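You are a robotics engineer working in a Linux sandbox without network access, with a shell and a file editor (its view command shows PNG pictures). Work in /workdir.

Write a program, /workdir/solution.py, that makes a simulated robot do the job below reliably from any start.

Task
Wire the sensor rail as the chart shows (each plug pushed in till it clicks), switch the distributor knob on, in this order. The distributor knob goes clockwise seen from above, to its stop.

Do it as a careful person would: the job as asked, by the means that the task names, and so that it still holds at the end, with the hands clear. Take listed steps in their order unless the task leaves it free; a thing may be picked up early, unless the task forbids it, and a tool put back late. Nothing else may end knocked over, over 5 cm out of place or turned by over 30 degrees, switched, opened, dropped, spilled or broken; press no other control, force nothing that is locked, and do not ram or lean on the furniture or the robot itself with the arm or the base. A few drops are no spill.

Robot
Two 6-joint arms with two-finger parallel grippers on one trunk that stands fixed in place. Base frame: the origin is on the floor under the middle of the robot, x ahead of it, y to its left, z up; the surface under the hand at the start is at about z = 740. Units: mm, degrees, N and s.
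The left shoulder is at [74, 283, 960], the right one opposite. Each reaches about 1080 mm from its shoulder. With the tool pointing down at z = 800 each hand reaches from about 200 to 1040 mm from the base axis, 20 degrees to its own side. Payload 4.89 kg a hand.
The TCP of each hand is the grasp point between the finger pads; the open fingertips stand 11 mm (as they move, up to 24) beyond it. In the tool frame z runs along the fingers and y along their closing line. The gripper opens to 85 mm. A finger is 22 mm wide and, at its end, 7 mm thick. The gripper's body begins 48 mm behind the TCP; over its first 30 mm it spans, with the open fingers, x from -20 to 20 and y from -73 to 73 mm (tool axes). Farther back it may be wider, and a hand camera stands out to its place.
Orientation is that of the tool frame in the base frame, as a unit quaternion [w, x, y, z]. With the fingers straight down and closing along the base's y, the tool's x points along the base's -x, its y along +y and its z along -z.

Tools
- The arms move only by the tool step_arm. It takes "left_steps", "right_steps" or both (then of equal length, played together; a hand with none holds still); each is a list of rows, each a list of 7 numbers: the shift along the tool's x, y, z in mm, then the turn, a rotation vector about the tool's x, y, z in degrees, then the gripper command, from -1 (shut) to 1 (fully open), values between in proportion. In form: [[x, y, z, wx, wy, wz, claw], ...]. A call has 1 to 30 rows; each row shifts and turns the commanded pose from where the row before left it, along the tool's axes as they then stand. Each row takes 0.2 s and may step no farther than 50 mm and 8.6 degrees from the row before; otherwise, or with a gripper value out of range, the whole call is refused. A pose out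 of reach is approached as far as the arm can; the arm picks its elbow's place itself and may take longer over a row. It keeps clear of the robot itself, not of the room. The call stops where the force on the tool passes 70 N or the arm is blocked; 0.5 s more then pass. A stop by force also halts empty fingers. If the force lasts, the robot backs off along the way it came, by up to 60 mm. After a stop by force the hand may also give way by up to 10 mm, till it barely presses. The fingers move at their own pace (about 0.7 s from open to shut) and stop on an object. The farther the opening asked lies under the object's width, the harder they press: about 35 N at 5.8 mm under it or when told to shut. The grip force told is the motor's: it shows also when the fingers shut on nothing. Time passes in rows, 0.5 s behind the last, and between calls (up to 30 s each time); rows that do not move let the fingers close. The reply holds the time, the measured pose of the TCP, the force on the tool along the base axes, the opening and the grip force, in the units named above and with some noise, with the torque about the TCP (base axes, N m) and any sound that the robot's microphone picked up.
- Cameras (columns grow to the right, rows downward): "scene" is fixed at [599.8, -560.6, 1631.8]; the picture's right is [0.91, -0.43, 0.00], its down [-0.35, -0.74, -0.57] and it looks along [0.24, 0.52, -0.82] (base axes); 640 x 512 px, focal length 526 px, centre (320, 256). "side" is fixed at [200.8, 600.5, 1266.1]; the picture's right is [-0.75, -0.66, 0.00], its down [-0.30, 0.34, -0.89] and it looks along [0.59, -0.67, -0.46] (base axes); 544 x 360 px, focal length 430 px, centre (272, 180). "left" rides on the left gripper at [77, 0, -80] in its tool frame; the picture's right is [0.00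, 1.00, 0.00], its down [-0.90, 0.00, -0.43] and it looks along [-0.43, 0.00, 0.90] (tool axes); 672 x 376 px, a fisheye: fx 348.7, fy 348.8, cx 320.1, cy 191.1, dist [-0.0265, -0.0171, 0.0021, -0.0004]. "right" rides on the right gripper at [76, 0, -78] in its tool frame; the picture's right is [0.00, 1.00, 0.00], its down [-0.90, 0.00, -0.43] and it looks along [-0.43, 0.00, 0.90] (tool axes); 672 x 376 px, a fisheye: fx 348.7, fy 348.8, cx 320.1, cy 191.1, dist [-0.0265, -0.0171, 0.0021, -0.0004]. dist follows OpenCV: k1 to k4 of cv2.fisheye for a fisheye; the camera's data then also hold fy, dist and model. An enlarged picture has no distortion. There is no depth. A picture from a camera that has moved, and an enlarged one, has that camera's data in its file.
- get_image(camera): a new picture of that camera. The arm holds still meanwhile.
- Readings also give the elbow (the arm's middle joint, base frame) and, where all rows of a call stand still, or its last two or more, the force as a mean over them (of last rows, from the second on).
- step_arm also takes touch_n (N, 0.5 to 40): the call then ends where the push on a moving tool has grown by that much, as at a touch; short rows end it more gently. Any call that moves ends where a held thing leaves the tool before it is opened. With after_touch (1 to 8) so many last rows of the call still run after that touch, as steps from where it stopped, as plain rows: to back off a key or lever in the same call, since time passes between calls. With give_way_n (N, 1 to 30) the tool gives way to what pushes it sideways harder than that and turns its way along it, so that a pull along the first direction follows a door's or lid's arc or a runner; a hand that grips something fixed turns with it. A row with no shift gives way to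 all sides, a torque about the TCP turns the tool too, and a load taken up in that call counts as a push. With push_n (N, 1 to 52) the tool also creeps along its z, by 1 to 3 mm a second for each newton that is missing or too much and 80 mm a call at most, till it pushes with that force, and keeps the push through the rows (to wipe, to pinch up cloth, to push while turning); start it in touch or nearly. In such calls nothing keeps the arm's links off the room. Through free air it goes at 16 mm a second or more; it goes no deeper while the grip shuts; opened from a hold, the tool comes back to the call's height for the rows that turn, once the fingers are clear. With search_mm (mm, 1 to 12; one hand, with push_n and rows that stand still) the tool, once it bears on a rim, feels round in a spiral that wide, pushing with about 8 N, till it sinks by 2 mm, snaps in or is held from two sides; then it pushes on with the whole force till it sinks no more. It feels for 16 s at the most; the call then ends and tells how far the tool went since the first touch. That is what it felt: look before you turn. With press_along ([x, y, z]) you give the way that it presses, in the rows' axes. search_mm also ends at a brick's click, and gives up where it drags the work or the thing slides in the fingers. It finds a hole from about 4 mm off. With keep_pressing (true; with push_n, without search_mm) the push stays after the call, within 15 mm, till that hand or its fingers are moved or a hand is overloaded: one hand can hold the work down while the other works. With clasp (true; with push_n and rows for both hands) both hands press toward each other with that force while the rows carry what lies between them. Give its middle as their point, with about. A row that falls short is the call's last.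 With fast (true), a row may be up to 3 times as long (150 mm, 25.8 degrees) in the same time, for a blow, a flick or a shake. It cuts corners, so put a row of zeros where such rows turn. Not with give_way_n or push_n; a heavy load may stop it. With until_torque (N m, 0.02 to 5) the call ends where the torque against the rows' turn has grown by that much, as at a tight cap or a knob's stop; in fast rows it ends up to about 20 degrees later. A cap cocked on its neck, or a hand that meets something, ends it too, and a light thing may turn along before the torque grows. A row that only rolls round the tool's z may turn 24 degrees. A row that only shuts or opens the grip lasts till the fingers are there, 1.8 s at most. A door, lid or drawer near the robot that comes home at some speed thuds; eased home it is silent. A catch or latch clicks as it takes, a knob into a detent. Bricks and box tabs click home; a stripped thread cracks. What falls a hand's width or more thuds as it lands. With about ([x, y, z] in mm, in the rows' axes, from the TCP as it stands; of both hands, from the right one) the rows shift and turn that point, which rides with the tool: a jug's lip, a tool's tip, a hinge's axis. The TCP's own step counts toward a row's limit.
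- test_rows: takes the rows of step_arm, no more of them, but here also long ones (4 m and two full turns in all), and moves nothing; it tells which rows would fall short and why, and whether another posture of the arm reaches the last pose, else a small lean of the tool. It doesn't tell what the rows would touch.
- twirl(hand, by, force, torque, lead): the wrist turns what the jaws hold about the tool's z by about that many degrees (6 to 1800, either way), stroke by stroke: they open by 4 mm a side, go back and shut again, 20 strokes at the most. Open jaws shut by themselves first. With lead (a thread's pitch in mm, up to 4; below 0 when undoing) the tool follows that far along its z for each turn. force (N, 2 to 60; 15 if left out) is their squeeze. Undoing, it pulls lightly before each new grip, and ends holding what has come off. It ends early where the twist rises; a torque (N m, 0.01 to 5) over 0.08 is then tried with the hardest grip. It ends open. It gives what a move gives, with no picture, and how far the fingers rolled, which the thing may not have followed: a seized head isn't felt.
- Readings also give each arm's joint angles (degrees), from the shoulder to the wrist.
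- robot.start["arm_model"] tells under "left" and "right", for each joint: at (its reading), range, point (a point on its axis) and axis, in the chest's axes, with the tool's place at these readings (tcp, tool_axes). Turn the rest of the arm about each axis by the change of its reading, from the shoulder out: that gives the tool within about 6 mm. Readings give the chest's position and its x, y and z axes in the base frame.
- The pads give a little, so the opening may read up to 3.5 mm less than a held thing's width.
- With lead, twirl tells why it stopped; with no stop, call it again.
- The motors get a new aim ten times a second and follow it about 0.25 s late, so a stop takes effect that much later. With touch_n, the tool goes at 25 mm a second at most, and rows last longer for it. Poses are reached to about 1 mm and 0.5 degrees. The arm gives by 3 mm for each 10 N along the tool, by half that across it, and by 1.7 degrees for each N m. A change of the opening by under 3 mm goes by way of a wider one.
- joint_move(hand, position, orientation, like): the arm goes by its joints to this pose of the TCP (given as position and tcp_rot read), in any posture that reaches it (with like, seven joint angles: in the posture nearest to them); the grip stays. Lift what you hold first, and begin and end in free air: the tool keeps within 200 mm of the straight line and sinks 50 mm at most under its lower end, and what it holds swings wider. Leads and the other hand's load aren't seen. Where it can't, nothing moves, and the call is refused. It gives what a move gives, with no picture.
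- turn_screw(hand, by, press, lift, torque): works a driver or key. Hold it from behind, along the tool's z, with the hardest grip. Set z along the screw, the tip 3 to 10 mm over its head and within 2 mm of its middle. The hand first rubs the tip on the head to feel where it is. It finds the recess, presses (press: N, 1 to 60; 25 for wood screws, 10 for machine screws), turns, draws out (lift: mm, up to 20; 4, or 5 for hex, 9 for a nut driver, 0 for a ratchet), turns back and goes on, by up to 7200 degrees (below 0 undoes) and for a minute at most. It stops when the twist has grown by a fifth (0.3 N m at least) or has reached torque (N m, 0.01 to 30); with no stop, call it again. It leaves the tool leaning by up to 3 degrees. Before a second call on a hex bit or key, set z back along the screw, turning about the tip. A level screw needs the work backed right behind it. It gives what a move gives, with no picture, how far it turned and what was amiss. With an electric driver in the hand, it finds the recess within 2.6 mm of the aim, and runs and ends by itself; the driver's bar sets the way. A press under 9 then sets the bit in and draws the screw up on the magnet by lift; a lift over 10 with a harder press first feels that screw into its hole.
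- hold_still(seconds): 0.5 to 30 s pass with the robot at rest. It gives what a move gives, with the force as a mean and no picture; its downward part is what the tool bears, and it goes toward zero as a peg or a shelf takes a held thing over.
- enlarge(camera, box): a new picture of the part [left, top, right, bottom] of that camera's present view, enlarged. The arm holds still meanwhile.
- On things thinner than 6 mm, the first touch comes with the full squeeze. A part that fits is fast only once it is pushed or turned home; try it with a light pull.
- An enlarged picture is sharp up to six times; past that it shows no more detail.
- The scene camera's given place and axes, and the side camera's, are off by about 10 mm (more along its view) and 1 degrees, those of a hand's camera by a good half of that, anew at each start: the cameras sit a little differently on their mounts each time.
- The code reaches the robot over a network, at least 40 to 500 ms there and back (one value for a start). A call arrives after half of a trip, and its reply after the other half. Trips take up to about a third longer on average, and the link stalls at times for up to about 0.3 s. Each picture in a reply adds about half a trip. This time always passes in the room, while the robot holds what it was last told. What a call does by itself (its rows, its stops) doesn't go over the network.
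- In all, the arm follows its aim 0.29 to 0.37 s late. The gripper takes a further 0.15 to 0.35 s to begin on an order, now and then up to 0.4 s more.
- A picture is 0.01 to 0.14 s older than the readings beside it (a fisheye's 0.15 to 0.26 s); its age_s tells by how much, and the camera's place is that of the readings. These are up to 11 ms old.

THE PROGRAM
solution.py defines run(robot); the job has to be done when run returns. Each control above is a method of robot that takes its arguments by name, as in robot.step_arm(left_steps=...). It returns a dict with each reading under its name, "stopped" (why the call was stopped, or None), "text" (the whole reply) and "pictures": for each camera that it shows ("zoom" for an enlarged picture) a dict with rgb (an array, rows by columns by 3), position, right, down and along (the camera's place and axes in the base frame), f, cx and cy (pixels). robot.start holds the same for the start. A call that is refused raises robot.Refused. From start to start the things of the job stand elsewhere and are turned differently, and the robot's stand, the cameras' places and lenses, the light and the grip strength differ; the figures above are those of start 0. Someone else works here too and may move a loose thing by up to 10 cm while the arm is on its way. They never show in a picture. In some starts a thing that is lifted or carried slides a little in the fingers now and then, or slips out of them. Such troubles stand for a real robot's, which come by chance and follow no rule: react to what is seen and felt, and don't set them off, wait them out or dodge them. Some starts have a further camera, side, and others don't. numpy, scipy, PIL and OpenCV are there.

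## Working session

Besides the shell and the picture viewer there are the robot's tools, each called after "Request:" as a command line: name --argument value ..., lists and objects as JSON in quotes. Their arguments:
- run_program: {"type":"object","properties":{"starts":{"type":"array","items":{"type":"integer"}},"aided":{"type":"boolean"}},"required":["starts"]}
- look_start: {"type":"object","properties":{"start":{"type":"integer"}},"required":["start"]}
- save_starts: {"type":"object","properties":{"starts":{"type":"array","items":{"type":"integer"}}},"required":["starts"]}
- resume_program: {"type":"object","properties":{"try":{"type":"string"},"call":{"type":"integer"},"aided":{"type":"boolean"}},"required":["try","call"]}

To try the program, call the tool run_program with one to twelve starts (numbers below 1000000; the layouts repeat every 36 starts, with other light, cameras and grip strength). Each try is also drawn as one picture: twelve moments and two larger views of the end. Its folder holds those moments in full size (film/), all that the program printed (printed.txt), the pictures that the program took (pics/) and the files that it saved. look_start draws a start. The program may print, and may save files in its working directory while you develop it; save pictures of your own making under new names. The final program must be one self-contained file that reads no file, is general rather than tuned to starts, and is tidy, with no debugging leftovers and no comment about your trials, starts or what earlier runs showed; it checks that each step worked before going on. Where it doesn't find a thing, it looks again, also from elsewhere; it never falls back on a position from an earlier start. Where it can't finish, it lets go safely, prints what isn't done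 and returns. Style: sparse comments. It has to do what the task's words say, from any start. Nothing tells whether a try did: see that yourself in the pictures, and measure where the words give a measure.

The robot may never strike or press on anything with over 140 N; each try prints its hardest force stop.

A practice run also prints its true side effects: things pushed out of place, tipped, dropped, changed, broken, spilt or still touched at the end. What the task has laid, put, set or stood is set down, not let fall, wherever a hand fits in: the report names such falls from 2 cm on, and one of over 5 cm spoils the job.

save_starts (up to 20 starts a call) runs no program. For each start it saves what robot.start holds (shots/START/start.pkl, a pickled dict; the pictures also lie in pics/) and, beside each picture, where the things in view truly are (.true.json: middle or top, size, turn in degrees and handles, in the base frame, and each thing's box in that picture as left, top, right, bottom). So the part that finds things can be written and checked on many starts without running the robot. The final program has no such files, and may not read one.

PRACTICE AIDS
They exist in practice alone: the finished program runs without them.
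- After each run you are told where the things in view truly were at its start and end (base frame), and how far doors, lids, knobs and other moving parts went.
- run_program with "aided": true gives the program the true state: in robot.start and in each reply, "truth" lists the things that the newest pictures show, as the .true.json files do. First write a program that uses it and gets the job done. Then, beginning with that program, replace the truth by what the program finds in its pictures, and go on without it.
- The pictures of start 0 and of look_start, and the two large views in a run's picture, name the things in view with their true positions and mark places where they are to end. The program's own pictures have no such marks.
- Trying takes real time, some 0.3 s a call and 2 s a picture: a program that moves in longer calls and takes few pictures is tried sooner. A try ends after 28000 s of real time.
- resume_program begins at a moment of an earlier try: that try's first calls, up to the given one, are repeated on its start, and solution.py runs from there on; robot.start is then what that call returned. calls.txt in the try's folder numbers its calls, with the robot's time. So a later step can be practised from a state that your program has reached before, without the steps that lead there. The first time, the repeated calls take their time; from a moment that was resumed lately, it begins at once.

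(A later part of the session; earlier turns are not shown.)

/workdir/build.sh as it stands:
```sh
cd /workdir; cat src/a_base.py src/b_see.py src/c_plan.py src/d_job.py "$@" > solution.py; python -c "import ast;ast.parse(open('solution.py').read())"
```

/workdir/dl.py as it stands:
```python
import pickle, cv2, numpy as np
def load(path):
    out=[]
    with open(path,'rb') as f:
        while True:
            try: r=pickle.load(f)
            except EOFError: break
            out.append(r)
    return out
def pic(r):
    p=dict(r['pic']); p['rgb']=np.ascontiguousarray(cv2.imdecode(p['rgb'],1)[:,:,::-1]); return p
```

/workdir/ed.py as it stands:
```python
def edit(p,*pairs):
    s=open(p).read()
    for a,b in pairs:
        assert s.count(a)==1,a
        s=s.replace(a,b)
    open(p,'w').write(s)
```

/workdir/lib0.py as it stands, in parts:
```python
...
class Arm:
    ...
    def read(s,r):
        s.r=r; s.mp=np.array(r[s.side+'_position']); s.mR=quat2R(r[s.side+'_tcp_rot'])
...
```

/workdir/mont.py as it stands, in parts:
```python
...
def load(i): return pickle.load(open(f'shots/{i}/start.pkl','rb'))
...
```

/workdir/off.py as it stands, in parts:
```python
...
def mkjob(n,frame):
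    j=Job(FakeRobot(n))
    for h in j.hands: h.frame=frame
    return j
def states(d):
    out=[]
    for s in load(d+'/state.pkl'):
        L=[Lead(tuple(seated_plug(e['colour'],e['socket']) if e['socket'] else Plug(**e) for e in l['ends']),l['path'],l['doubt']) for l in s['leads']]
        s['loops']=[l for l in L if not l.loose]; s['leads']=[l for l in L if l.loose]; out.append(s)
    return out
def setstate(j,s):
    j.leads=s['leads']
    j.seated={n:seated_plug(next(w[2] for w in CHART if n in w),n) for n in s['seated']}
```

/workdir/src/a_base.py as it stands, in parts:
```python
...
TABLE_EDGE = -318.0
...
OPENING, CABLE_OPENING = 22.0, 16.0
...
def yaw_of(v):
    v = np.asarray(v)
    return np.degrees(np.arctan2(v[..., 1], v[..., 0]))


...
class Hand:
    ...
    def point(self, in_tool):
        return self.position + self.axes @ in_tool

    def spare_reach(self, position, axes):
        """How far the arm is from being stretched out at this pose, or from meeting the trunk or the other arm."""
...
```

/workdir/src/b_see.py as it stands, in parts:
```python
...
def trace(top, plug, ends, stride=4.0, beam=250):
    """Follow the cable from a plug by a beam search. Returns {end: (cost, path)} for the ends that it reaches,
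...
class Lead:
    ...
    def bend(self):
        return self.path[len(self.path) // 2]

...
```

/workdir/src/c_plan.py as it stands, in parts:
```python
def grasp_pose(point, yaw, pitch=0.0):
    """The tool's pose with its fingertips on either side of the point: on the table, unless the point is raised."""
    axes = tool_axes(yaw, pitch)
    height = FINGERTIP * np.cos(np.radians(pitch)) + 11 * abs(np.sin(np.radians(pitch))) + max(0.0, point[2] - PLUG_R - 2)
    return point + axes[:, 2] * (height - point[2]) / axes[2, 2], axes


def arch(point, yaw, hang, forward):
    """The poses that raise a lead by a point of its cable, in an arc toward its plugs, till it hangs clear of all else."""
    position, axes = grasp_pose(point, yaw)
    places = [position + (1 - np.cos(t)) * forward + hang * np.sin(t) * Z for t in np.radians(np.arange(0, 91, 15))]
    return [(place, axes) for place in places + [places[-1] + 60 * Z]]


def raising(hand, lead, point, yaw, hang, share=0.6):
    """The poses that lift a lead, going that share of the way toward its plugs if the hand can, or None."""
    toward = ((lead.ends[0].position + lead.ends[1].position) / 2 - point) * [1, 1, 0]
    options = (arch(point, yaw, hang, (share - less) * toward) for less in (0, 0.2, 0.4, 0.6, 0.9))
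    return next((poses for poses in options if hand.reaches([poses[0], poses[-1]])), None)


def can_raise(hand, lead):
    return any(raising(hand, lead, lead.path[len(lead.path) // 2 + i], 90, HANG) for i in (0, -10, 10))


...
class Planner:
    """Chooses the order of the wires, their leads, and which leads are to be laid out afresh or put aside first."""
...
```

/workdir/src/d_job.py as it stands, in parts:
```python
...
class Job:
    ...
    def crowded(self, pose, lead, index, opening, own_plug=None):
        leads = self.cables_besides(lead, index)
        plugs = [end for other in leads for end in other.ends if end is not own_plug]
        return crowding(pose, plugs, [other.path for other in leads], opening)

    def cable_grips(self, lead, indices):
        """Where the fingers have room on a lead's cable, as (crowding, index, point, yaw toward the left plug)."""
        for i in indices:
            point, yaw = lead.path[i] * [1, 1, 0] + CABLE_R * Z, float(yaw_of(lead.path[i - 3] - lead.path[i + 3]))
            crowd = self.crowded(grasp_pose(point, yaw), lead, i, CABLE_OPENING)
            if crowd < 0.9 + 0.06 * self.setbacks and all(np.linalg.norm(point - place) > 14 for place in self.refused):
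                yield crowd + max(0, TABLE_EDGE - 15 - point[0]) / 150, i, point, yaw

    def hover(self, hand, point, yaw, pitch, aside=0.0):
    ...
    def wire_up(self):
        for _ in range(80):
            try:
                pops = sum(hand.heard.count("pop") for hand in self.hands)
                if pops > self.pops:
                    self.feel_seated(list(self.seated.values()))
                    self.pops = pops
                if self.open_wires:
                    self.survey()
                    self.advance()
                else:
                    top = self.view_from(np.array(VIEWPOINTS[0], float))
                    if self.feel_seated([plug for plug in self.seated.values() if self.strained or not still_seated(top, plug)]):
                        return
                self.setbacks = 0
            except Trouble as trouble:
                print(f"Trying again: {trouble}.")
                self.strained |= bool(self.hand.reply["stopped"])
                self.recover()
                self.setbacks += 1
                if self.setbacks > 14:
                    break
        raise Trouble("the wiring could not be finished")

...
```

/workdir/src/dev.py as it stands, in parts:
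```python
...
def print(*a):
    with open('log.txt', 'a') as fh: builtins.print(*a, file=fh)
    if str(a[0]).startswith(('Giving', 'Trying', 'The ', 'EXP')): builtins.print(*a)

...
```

View /workdir/v/n268.png

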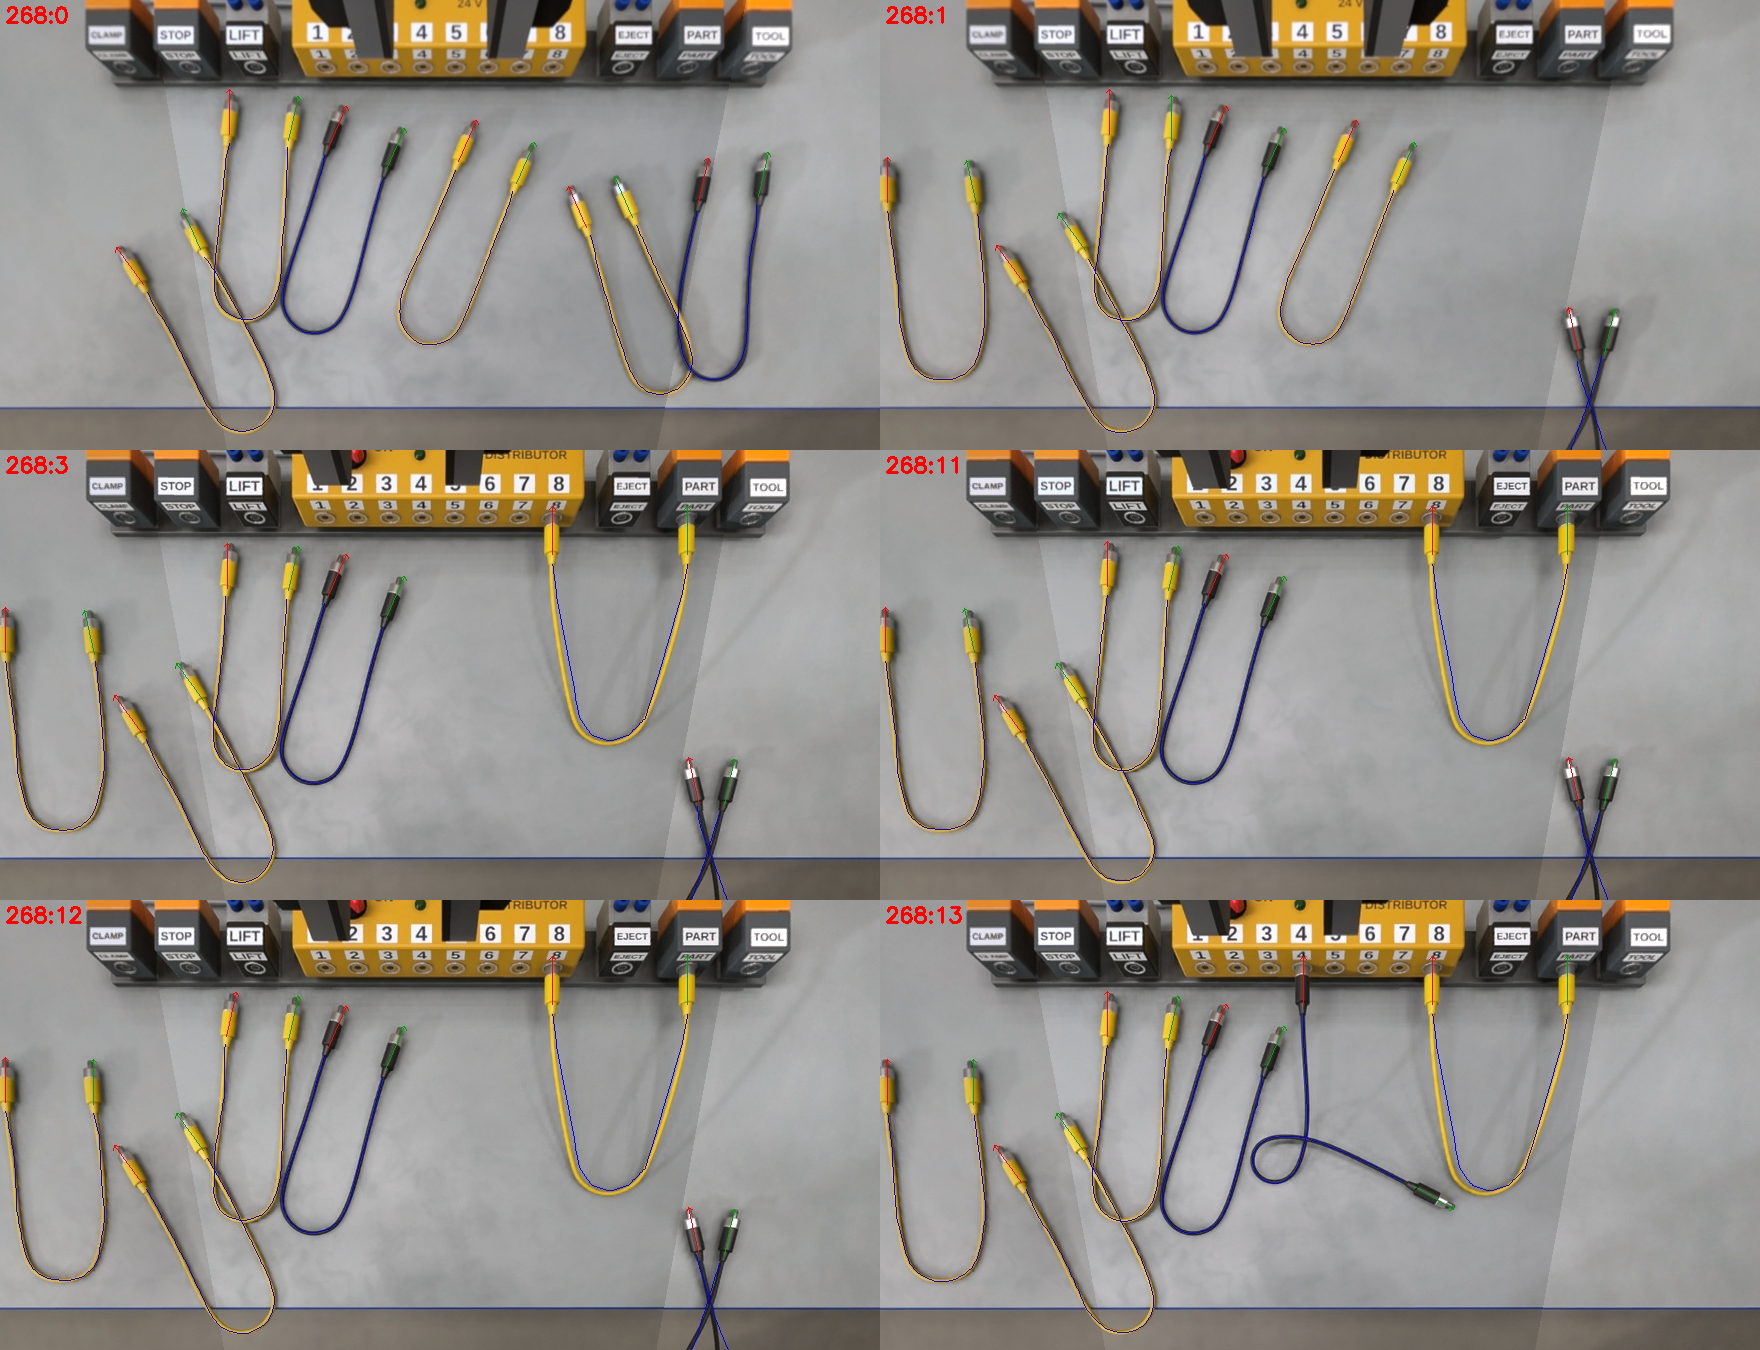

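View /workdir/v/n280.png

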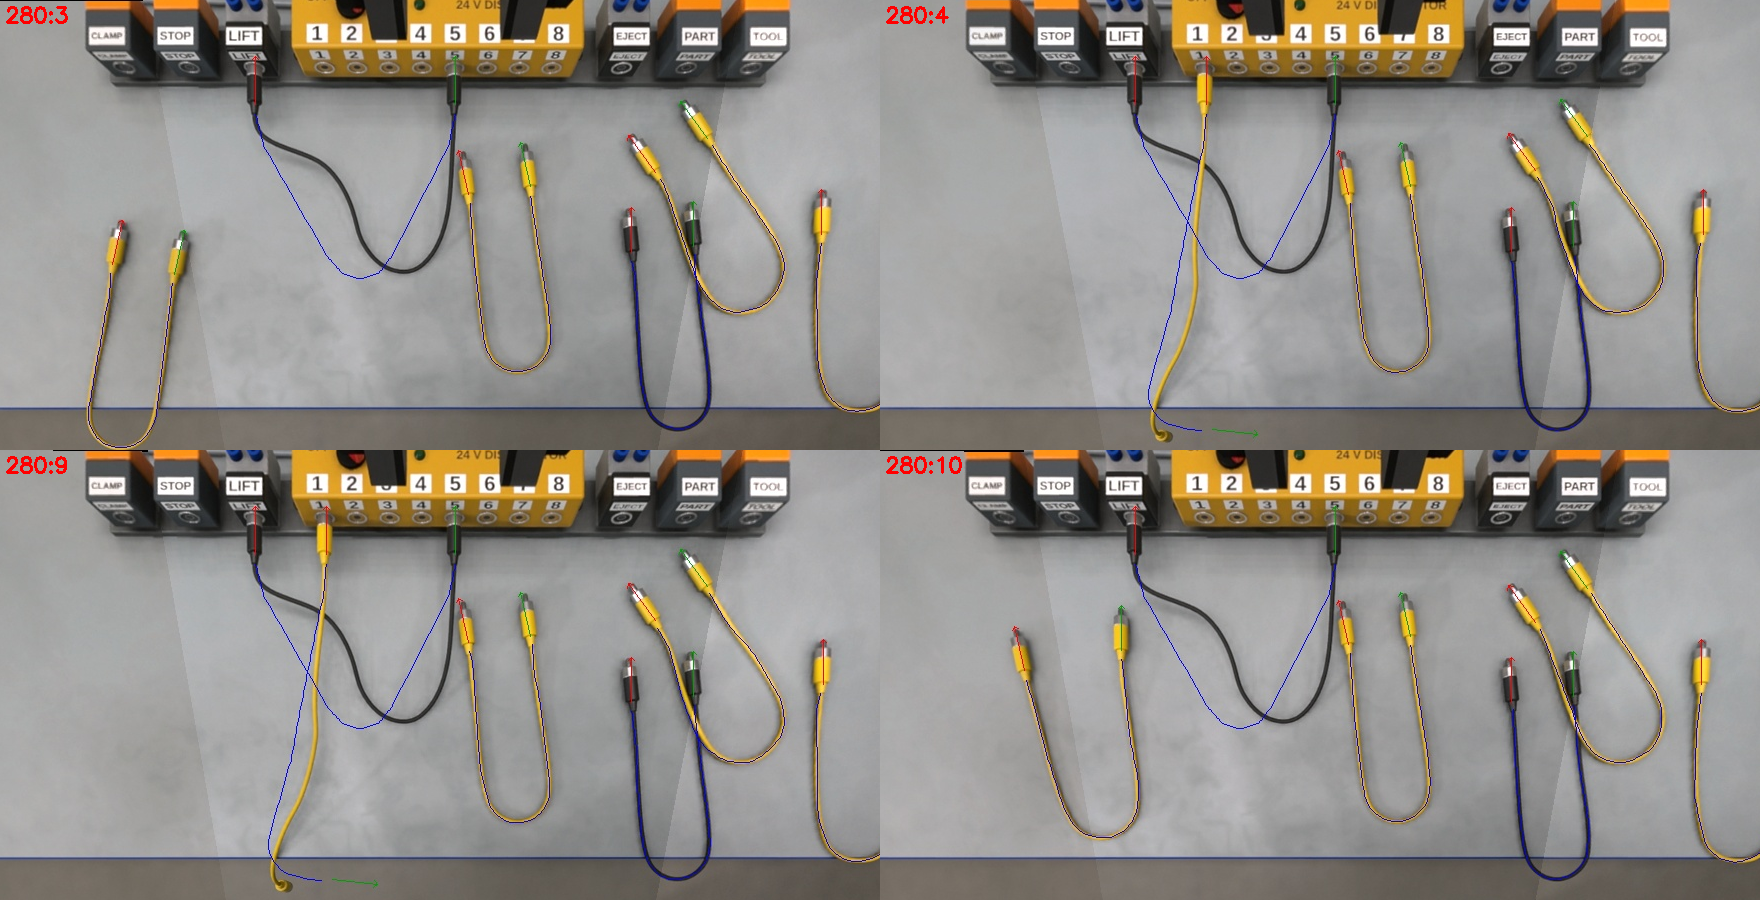

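View /workdir/v/n270.png

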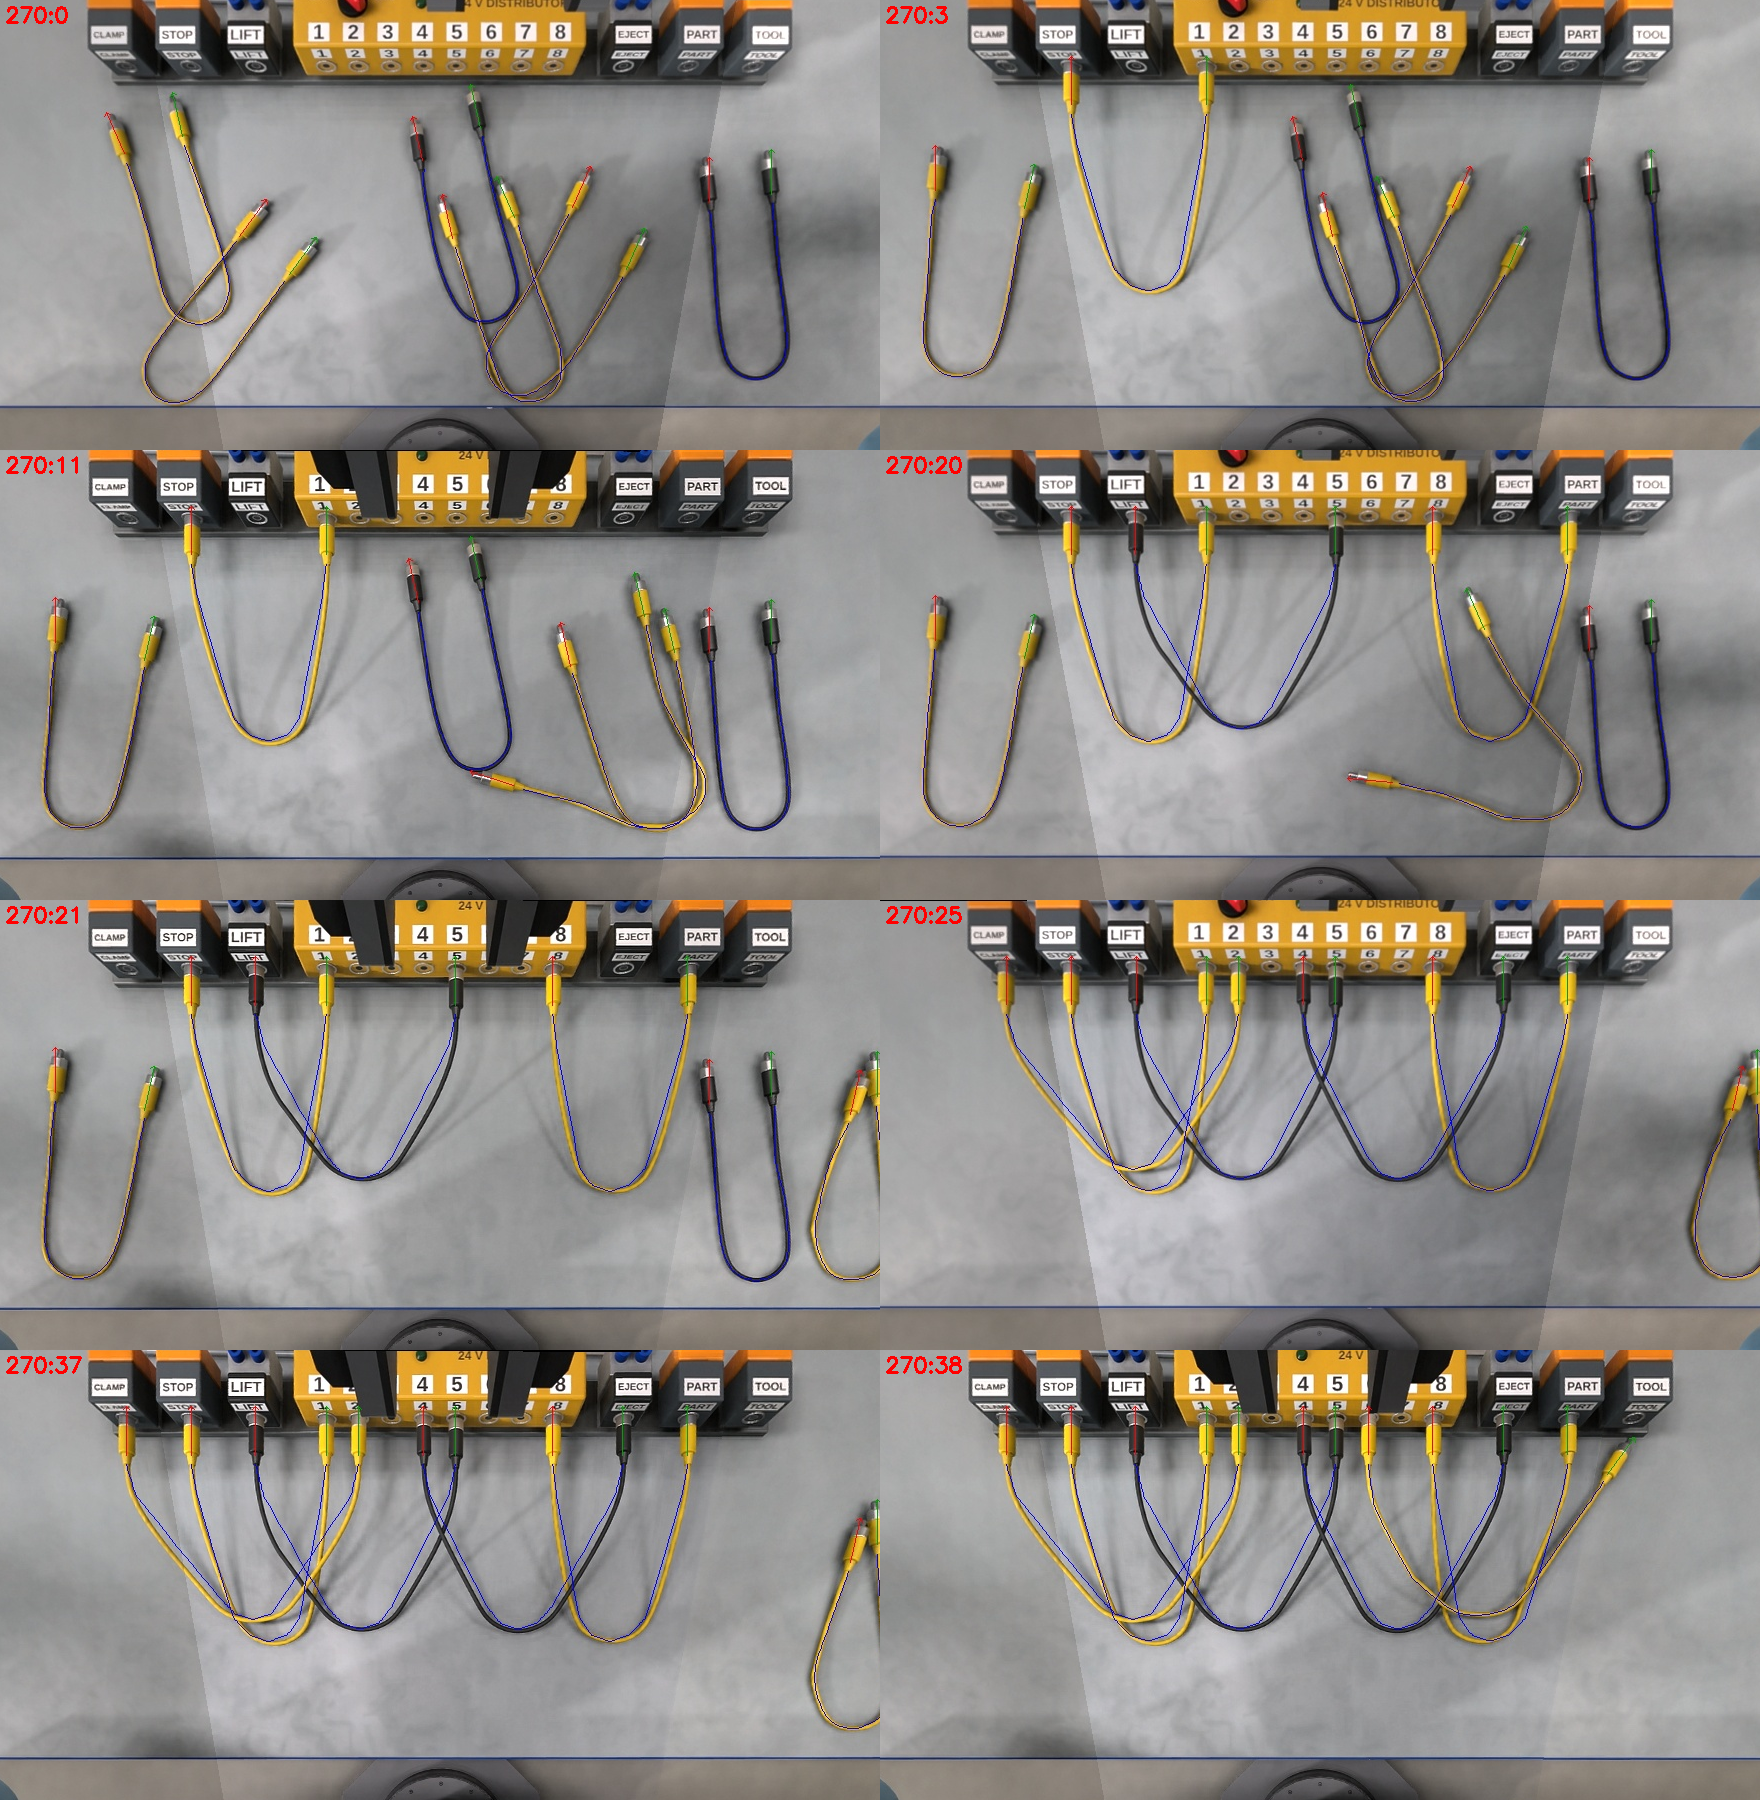

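```bash
cd /workdir && awk '$2>64 && $2<130' runs/026_start268/trace.txt | cut -c1-200
```

```text
33 64.6 l view_from<_dev_vf [631.9, -51.4, 1199.0] F [-0.2, -0.2, 0.3] o 18.4 0.2
37 81.2 l hover<take_cable [561.8, -358.0, 888.6] F [0.1, -0.1, -0.1] o 22.2 0.1
39 83.3 l close_on<take_cable [537.4, -281.0, 825.1] F [-0.3, -0.4, 0.0] o 16.3 0.1
40 86.5 l close_on<take_cable [536.5, -282.1, 769.3] F [0.1, 0.3, 0.6] o 16.3 0.1
41 88.9 l close_on<take_cable [536.8, -281.0, 764.2] F [-0.6, -0.1, 0.2] o 16.3 0.1 stopped in row 9 (left hand): the force on the tool changed by as much as was asked; the commanded pose now li
42 90.3 l grip<close_on [536.9, -281.0, 764.2] F [0.8, -0.4, -0.5] o 3.9 25.6
43 103.3 l haul<lay_out [480.4, -301.7, 1051.4] F [0.5, 0.4, -0.1] o 3.5 25.7
44 110.1 l haul<lay_out [739.3, 224.1, 1050.1] F [1.2, -0.2, -0.9] o 3.5 25.8
45 112.7 l haul<lay_out [790.0, 329.5, 1051.8] F [-0.4, -0.1, -0.5] o 3.5 25.9
46 118.6 l haul<lay_out [552.5, 326.3, 776.0] F [0.6, 0.1, -0.7] o 3.8 25.5
47 120.6 l lay_out<advance [552.5, 326.1, 764.4] F [0.0, 0.8, 2.2] o 3.8 25.6
48 122.2 l let_go<lay_out [551.9, 325.2, 764.1] F [0.3, 0.4, 2.4] o 17.5 0.0
49 124.0 l let_go<lay_out [551.5, 325.9, 833.0] F [1.2, -0.6, 0.0] o 17.9 0.1
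50 127.7 l view_from<_dev_vf [630.1, -48.2, 1200.4] F [1.2, -0.6, 0.0] o 17.9 0.0
```

```bash
cd /workdir && cat off.py; cat t30.py; cat ed.py
```

```text
from dl import *; from show import *
import time
exec(''.join(open(f'/workdir/src/{n}.py').read() for n in ('a_base','b_see','c_plan','d_job')))
class FakeRobot:
    def __init__(s,n): s.start=pickle.load(open(f'/workdir/shots/{n%36}/start.pkl','rb'))
def view(r): return View(pic(r),r['mount'],r['frame'])
def mkjob(n,frame):
    j=Job(FakeRobot(n))
    for h in j.hands: h.frame=frame
    return j
def states(d):
    out=[]
    for s in load(d+'/state.pkl'):
        L=[Lead(tuple(seated_plug(e['colour'],e['socket']) if e['socket'] else Plug(**e) for e in l['ends']),l['path'],l['doubt']) for l in s['leads']]
        s['loops']=[l for l in L if not l.loose]; s['leads']=[l for l in L if l.loose]; out.append(s)
    return out
def setstate(j,s):
    j.leads=s['leads']
    j.seated={n:seated_plug(next(w[2] for w in CHART if n in w),n) for n in s['seated']}
# fuzz: does advance() always find something to do?
from off import *
import sys,glob,collections
class Done(Exception): pass
rng=np.random.default_rng(int(sys.argv[1])); frames=pickle.load(open('frames.pkl','rb'))
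shapes=[l for d in glob.glob('runs/024*')[:6] for s in states(d)[::3] for l in s['leads'] if len(l.loose)==2]
def rand_lead(colour,fr):
    while True:
        l=shapes[rng.integers(len(shapes))]; fw=(l.ends[0].position+l.ends[1].position)/2-l.bend
        a=rng.normal(0,35)-yaw_of(fw); R=turn('z',a); b=np.array([rng.uniform(-340,-120),rng.uniform(-500,500),0])
        f=lambda p:(p-l.bend*[1,1,0])@R.T+b
        m=Lead(tuple(Plug(colour,f(p.position),wrap(p.yaw+a)) for p in l.ends),f(l.path))
        if all(-290<p.along(TIP)[0]<0 for p in m.ends) and np.abs(m.points[:,1]).max()<580: return m
C=collections.Counter(); t0=time.time()
while time.time()-t0<float(sys.argv[2]):
    n=int(rng.integers(36)); j=mkjob(n,frames[n]); left=[CHART[i] for i in rng.permutation(6)[:rng.integers(1,4)]]
    j.seated={s:seated_plug(w[2],s) for w in CHART if w not in left for s in w[:2]}
    j.leads=[rand_lead(w[2],frames[n]) for w in left]
    def stop(*a): raise Done
    j.take_cable=j.take_plug=stop; msgs=[]
    for j.setbacks in range(15):
        try: j.advance()
        except Done: break
        except Trouble as e: msgs.append(str(e))
    C[len(msgs)]+=1
    if len(msgs)>=12: print(n,frames[n][1][:2].round(),[w[0] for w in left],[(l.colour[0],l.bend[:2].round().tolist(),l.middle[:2].round().tolist(),[int(can_raise(h,l)) for h in j.hands]) for l in j.leads],collections.Counter(msgs),flush=True)
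print(sorted(C.items()))
def edit(p,*pairs):
    s=open(p).read()
    for a,b in pairs:
        assert s.count(a)==1,a
        s=s.replace(a,b)
    open(p,'w').write(s)
```

```bash
cd /workdir && cp -r src src_v4 && cat > t33.py <<'E'
from off import *
frames=pickle.load(open('frames.pkl','rb'))
d='runs/026_start270'; S=states(d); fr=load(d+'/log.pkl')[-1]['frame']
print(fr[1],yaw_of(fr[0][:,0]))
j=mkjob(270,fr)
for n in (25,):
    setstate(j,S[n]); l=j.leads[0]
    print(l.bend,[can_raise(h,l) for h in j.hands])
    P=Planner(j.hands,j.hand_for,j.can_lift,[])
    print([(tuple(s.bend[:2].round()),[h.side[0] for h in P.layers(s)],[h.side[0] for h in P.lifters(s)]) for s in P.spots('yellow')])
    w=j.open_wires
    print([(round(c,2),s.lead.bend[:2].round()) for c,s in P.fresh_steps(w[0],frozenset(w))])
    h=j.hands[1]
    for i in range(-25,26,5):
        p=l.path[len(l.path)//2+i]; print(i,p.round(),[round(h.spare_reach(*q)) for q in (grasp_pose(p,90),)], (fr[0]@p+fr[1]).round())
print(sorted((round(f[1][0]),n,round(f[1][1]),round(float(yaw_of(f[0][:,0])))) for n,f in (frames.items() if isinstance(frames,dict) else enumerate(frames))))
E
python t33.py | sed 's/np.float64//g' | cut -c1-3000
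```

```text
[5.39196896e+02 2.85162212e-01 7.40372304e+02] -0.1151154363382939
[-287.49371282 -420.79800833    2.3       ] [False, False]
[(((-287.0), (-542.0)), ['r'], []), (((-287.0), (-522.0)), ['r'], []), (((-287.0), (-502.0)), ['r'], []), (((-287.0), (-482.0)), ['r'], []), (((-287.0), (-462.0)), ['r'], []), (((-287.0), (-442.0)), ['r'], []), (((-287.0), (-422.0)), ['r'], []), (((-287.0), (-402.0)), ['r'], []), (((-287.0), (-382.0)), ['r'], []), (((-287.0), (-362.0)), ['r'], []), (((-287.0), (-342.0)), ['r'], []), (((-287.0), (-322.0)), ['r'], []), (((-287.0), (-302.0)), ['r'], []), (((-287.0), (-282.0)), ['r'], []), (((-287.0), (-262.0)), ['r'], []), (((-287.0), (-242.0)), ['r'], ['r']), (((-287.0), (-222.0)), ['r'], ['r']), (((-287.0), (-202.0)), ['r'], ['r']), (((-287.0), (-182.0)), ['r'], ['r']), (((-287.0), (-162.0)), ['r'], ['r']), (((-287.0), (-142.0)), ['r'], ['r']), (((-287.0), (-122.0)), ['r'], ['r']), (((-287.0), (-102.0)), ['r'], ['l', 'r']), (((-287.0), (-82.0)), ['r'], ['l', 'r']), (((-287.0), (-62.0)), ['l', 'r'], ['l', 'r']), (((-287.0), (-42.0)), ['l', 'r'], ['l', 'r']), (((-287.0), (-22.0)), ['l', 'r'], ['l', 'r']), (((-287.0), (-2.0)), ['l', 'r'], ['l', 'r']), (((-287.0), (18.0)), ['l', 'r'], ['l', 'r']), (((-287.0), (38.0)), ['l', 'r'], ['l', 'r']), (((-287.0), (58.0)), ['l', 'r'], ['l', 'r']), (((-287.0), (78.0)), ['l', 'r'], ['l', 'r']), (((-287.0), (98.0)), ['l'], ['l', 'r']), (((-287.0), (118.0)), ['l'], ['l']), (((-287.0), (138.0)), ['l'], ['l']), (((-287.0), (158.0)), ['l'], ['l']), (((-287.0), (178.0)), ['l'], ['l']), (((-287.0), (198.0)), ['l'], ['l']), (((-287.0), (218.0)), ['l'], ['l']), (((-287.0), (238.0)), ['l'], ['l']), (((-287.0), (258.0)), ['l'], ['l']), (((-287.0), (278.0)), ['l'], []), (((-287.0), (298.0)), ['l'], []), (((-287.0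), (318.0)), ['l'], []), (((-287.0), (338.0)), ['l'], []), (((-287.0), (358.0)), ['l'], []), (((-287.0), (378.0)), ['l'], []), (((-287.0), (398.0)), ['l'], []), (((-287.0), (418.0)), ['l'], []), (((-287.0), (438.0)), ['l'], []), (((-287.0), (458.0)), ['l'], []), (((-287.0), (478.0)), ['l'], []), (((-287.0), (498.0)), ['l'], []), (((-287.0), (518.0)), ['l'], []), (((-287.0), (538.0)), ['l'], []), (((-317.0), (-542.0)), ['r'], []), (((-317.0), (-522.0)), ['r'], []), (((-317.0), (-502.0)), ['r'], []), (((-317.0), (-482.0)), ['r'], []), (((-317.0), (-462.0)), ['r'], []), (((-317.0), (-442.0)), ['r'], []), (((-317.0), (-422.0)), ['r'], []), (((-317.0), (-402.0)), ['r'], []), (((-317.0), (-382.0)), ['r'], []), (((-317.0), (-362.0)), ['r'], []), (((-317.0), (-342.0)), ['r'], []), (((-317.0), (-322.0)), ['r'], []), (((-317.0), (-302.0)), ['r'], []), (((-317.0), (-282.0)), ['r'], []), (((-317.0), (-262.0)), ['r'], []), (((-317.0), (-242.0)), ['r'], []), (((-317.0), (-222.0)), ['r'], []), (((-317.0), (-202.0)), ['r'], []), (((-317.0), (-182.0)), ['r'], []), (((-317.0), (-162.0)), ['r'], []), (((-317.0), (-142.0)), ['r'], []), (((-317.0), (-122.0)), ['r'], []), (((-317.0), (-102.0)), ['r'], []), (((-317.0), (-82.0)), ['r'], []), (((-317.0), (-62.0)), ['l', 'r'], []), (((-317.0), (-42.0)), ['l', 'r'], []), (((-317.0), (-22.0)), 
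[((0.49), array([-317., -302.])), ((0.83), array([-287., -322.])), ((0.85), array([-317., -322.])), ((1.01), array([-287., -302.])), ((1.19), array([-287., -342.]))]
-25 [-215. -381.    2.] [3] [ 323. -380.  743.]
-20 [-235. -377.    2.] [-15] [ 304. -376.  743.]
-15 [-255. -378.    2.] [-36] [ 284. -377.  743.]
-10 [-274. -385.    2.] [-55] [ 265. -384.  743.]
-5 [-285. -401.    2.] [-67] [ 253. -400.  743.]
0 [-287. -421.    2.] [-69] [ 251. -420.  743.]
5 [-279. -439.    2.] [-61] [ 259. -438.  743.]
10 [-262. -449.    2.] [-44] [ 276. -448.  743.]
15 [-242. -451.    2.] [-24] [ 296. -450.  743.]
20 [-222. -449.    2.] [-4] [ 316. -449.  743.]
25 [-202. -448.    2.] [16] [ 336. -447.  743.]
[(540, 18, 0, 0), (690, 17, -150, 0), (739, 27, -101, 0), (739, 31, 0, 0), (739, 33, -51, 0), (740, 14, -151, 0), (740, 23, -200, 0), (789, 9, -100, 0), (789, 21, -150, 0), (790, 4, -150, 0), (790, 7, -100, 0), (790, 10, -150, 0), (790, 11, -100, 0), (790, 15, -1, 0), (790, 32, -101, 0), (790, 34, -100, 0), (790, 35, -100, 0), (839, 1, -200, 0), (839, 5, -100, 0), (839, 8, -100, 0), (839, 24, -1, 0), (840, 0, -51, 0), (840, 2, 0, 0), (840, 6, -50, 0), (840, 16, -51, 0), (840, 22, 0, 0), (840, 28, -151, 0), (840, 29, -51, 0), (889, 3, -51, 0), (890, 12, 0, 0), (890, 13, -100, 0), (890, 19, -101, 0), (890, 20, 0, 0), (890, 25, -50, 0), (890, 26, -150, 0), (890, 30, -50, 0)]
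```

```bash
cd /workdir && cat > t34.py <<'E'
import glob,re,pickle,numpy as np
frames=pickle.load(open('frames.pkl','rb')); out=[]; lifts=[]
for f in sorted(glob.glob('runs/0[12]*/trace.txt')):
    n=int(re.search(r'start(\d+)',f).group(1)); fr=frames[n%36]; L=open(f).read().split('\n')
    for k,l in enumerate(L):
        if 'grip<close_on' in l and 'take_cable' in L[k-1]:
            P=lambda l:np.array(eval(re.search(r'\[.*?\]',l).group(0)))-fr[1]
            p=P(l); o=float(l.split(' o ')[1].split()[0]); out.append((round(p[0]),o,n))
            if 'haul<lay_out' in L[k+1]: lifts.append((round(P(L[k+1])[0]),round(p[0]),f[5:8],n))
print(len(out)); print(sorted(out)[:45]); print([o for o in out if o[0]>-345 and not 3<o[1]<5]); print(sorted(lifts)[:25])
E
python t34.py
```

```text
443
[(-425, 0.1, 268), (-423, 0.1, 268), (-411, 0.0, 268), (-405, 0.0, 268), (-396, 0.0, 268), (-387, 0.0, 268), (-381, 0.0, 268), (-377, 3.5, 263), (-377, 4.2, 247), (-376, 3.4, 119), (-375, 4.2, 20), (-373, 3.6, 272), (-372, 2.0, 268), (-369, 3.7, 24), (-366, 0.2, 268), (-363, 3.0, 252), (-363, 3.7, 258), (-362, 3.0, 114), (-362, 3.2, 0), (-355, 0.0, 13), (-354, 3.3, 30), (-346, 3.5, 122), (-345, 3.5, 266), (-339, 3.0, 280), (-339, 3.5, 28), (-336, 3.5, 13), (-335, 3.7, 7), (-335, 4.0, 258), (-334, 2.9, 0), (-334, 3.4, 13), (-334, 3.9, 7), (-333, 3.7, 13), (-333, 4.0, 111), (-332, 3.8, 35), (-331, 4.0, 22), (-331, 4.3, 13), (-330, 3.6, 265), (-329, 4.4, 238), (-327, 3.5, 111), (-325, 3.9, 21), (-325, 3.9, 280), (-324, 3.2, 35), (-324, 3.7, 276), (-324, 4.1, 21), (-323, 3.8, 0)]
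[(-270, 2.7, 0), (-212, 3.0, 2), (-139, 2.7, 26), (-61, 1.1, 26), (-75, 2.3, 26), (-65, 2.5, 26), (-334, 2.9, 0), (-74, 2.8, 19), (-84, 2.8, 19), (-183, 2.6, 33), (-280, 2.5, 113), (-281, 2.8, 113), (-300, 2.9, 113), (-75, 6.9, 17), (-206, 2.7, 21), (-209, 2.6, 21), (-219, 3.0, 21), (-141, 2.8, 21), (-139, 2.3, 21), (-132, 2.7, 21), (-203, 2.8, 21), (-320, 2.7, 259), (-289, 2.8, 259), (-318, 2.6, 259), (-182, 2.8, 261), (-210, 2.8, 261), (-195, 2.8, 261), (-125, 2.5, 270), (-63, 3.0, 270), (-339, 3.0, 280)]
[(-369, -369, '018', 24), (-359, -303, '026', 268), (-333, -334, '014', 0), (-323, -324, '022', 21), (-322, -321, '022', 21), (-322, -320, '025', 259), (-322, -320, '025', 259), (-321, -321, '019', 19), (-320, -320, '020', 118), (-320, -320, '022', 21), (-319, -319, '024', 248), (-319, -319, '024', 248), (-319, -319, '025', 255), (-318, -319, '018', 4), (-317, -320, '025', 259), (-317, -318, '025', 256), (-317, -317, '018', 19), (-306, -304, '022', 21), (-300, -299, '018', 24), (-290, -289, '014', 0), (-289, -289, '025', 259), (-272, -271, '026', 281), (-262, -377, '025', 263), (-261, -376, '020', 119), (-261, -295, '021', 111)]
```

```bash
cd /workdir && python - <<'E'
from ed import edit
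edit('src/c_plan.py',
('''    """The poses that lift a lead, going that share of the way toward its plugs if the hand can, or None."""
''','''    """The poses that lift a lead, going that share of the way toward its plugs, or None.
    Less will do, unless the plugs would then sweep other leads toward the table's edge."""
'''),
('''    options = (arch(point, yaw, hang, (share - less) * toward) for less in (0, 0.2, 0.4, 0.6, 0.9))
''','''    lesser = [s for s in share - np.array([0.2, 0.4, 0.6, 0.9]) if point[0] + s * toward[0] > TABLE_EDGE + 70]
    options = (arch(point, yaw, hang, s * toward) for s in [share, *lesser])
'''))
edit('src/d_job.py',
('''            crowd = self.crowded(grasp_pose(point, yaw), lead, i, CABLE_OPENING)
            if crowd < 0.9 + 0.06 * self.setbacks and all(np.linalg.norm(point - place) > 14 for place in self.refused):
                yield crowd + max(0, TABLE_EDGE - 15 - point[0]) / 150, i, point, yaw
''','''            crowd, overhang = self.crowded(grasp_pose(point, yaw), lead, i, CABLE_OPENING), TABLE_EDGE - point[0]
            if crowd < 0.9 + 0.06 * self.setbacks and overhang < 60 and all(np.linalg.norm(point - place) > 14 for place in self.refused):
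                yield crowd + max(0, overhang - 15) / 150, i, point, yaw
'''),
('for _ in range(80):','for _ in range(100):'),('self.setbacks > 14','self.setbacks > 20'))
E
grep -n "setbacks" src/d_job.py; nproc; (python t30.py 1 200 > f1.txt & python t30.py 2 200 > f2.txt & wait); cat f1.txt f2.txt | cut -c1-400; grep -n -B3 -A3 "fell short" runs/026_start271/log.txt | cut -c1-200
```

```text
34:        self.setbacks = 0
84:                if sum(lead.doubt < 14 - self.setbacks for lead in found[colour]) == len(wires):
133:            if crowd < 0.9 + 0.06 * self.setbacks and overhang < 60 and all(np.linalg.norm(point - place) > 14 for place in self.refused):
148:        if clutter_beside(top, ["yellow"] + ["black"] * near, point, yaw, inner, outer) > 18 * max(1, self.setbacks - 4):
252:        middle, span = len(lead.path) // 2, min(25, 11 + 3 * max(0, self.setbacks - 4))
393:            elif self.setbacks < 3 and any(depth_in(footprint(loop), plug.position[None]) > 27 for loop in self.loops):
424:                self.setbacks = 0
429:                self.setbacks += 1
430:                if self.setbacks > 20:
2
[(0, 333), (1, 3)]
[(0, 337), (1, 3)]
1-S0 t=57 views 1 leads 6/6 doubt [2, 2, 3, 4, 9, 8]
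2-plan 6.9 [('PART', -115, '', []), ('TOOL', -5, '', [44]), ('CLAMP', 208, '', []), ('EJECT', -337, 0, []), ('LIFT', 44, 100, []), ('STOP', 261, '', [])]
3-plug yellow [ -37. -100.    7.] -12 -> PORT 8
4:Trying again: the right hand did not arrive: it fell short.
5-S1 t=82 views 1 leads 6/6 doubt [0, -1, 0, 0, 0, 2]
6-plan 6.82 [('PART', -113, '', []), ('TOOL', -3, '', [46]), ('CLAMP', 210, '', []), ('EJECT', -335, 0, []), ('LIFT', 46, 100, []), ('STOP', 263, '', [])]
7-plug yellow [ -54. -158.    7.] -12 -> PART
```

```bash
cd /workdir && awk '$2>56 && $2<83' runs/026_start271/trace.txt | cut -c1-260; ./build.sh src/dev.py; python -c "print([(n,n%36) for n in (324,325,326,327,328,329,330,331,332,334,335,339)])"
```

```text
31 57.0 l view_from<_dev_vf [671.2, -101.7, 1107.6] F [-0.2, -1.0, -0.4] o 17.6 0.1
35 73.0 l withdraw<park [381.5, 679.1, 1132.9] F [-0.2, -0.3, 0.0] o 17.6 0.0
36 77.3 r hover<take_plug [884.2, -211.1, 866.6] F [0.2, -0.5, -0.1] o 22.1 0.0
37 78.1 r let_go<recover [884.2, -211.4, 866.7] F [0.0, -0.1, -0.5] o 22.1 0.1
38 79.8 r let_go<recover [876.6, -208.1, 937.9] F [-0.3, -0.9, -0.3] o 22.1 0.1
39 82.3 r view_from<_dev_vf [686.2, -96.4, 1209.4] F [0.3, 0.0, -0.1] o 17.9 0.0
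[(324, 0), (325, 1), (326, 2), (327, 3), (328, 4), (329, 5), (330, 6), (331, 7), (332, 8), (334, 10), (335, 11), (339, 15)]
```

Request:
run_program --starts '[324,325,326,327,328,329,330,331,332,334,335,339]'

```text
start 324: the simulator could not run this start; take another

start 325: the simulator could not run this start; take another

start 326: the simulator could not run this start; take another

start 327: the simulator could not run this start; take another

start 328: the simulator could not run this start; take another

start 329: the simulator could not run this start; take another

start 330: the simulator could not run this start; take another

start 331: the simulator could not run this start; take another

start 332: the simulator could not run this start; take another

start 334: the simulator could not run this start; take another

start 335: the simulator could not run this start; take another

start 339: the simulator could not run this start; take another
```

```bash
cd /workdir; ls runs | tail -4; df -h /workdir /tmp | cat; free -m; python -c "import solution; print('ok')"
```

```text
027_start332
027_start334
027_start335
027_start339
Filesystem      Size  Used Avail Use% Mounted on
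/dev/vda        252G  4.1G   78G   6% /
/dev/vda        252G  4.1G   78G   6% /
               total        used        free      shared  buff/cache   available
Mem:            3984         361        3175          13         684        3623
Swap:              0           0           0
ok
```

Request:
look_start --start 36

```text
clock: 0.0
left_position: [526.5, 192.8, 1119.9]
left_tcp_rot: [0.0, 0.0, 1.0, 0.0]
left_ft_force: [1.1, -0.1, -0.7]
left_wrist_torque: [0.03, -0.01, -0.02]
left_opening: 85.3
left_gripper_force: 0.0
left_joint angles: [11.0, 1.3, 0.0, 92.1, 93.4, 90.0, 11.0]
left_elbow: [67.5, 411.0, 1384.2]
right_position: [639.0, -278.9, 1092.9]
right_tcp_rot: [0.0, 0.0, 1.0, 0.0]
right_ft_force: [0.6, 0.5, -0.1]
right_wrist_torque: [0.01, -0.02, -0.02]
right_opening: 85.0
right_gripper_force: 0.0
right_joint angles: [0.7, 12.3, 0.0, 83.6, 95.9, 90.0, 0.7]
right_elbow: [147.2, -409.3, 1373.2]
chest position: [-0.2, 0.1, 959.9]
chest axes: [[1.0, -0.0004, 0.0], [0.0004, 1.0, 0.0], [0.0, 0.0, 1.0]]
pictures: runs/028_start36/pics/000_scene.png, runs/028_start36/pics/000_right.png, runs/028_start36/pics/000_left.png, runs/028_start36/pics/000_side.png
```

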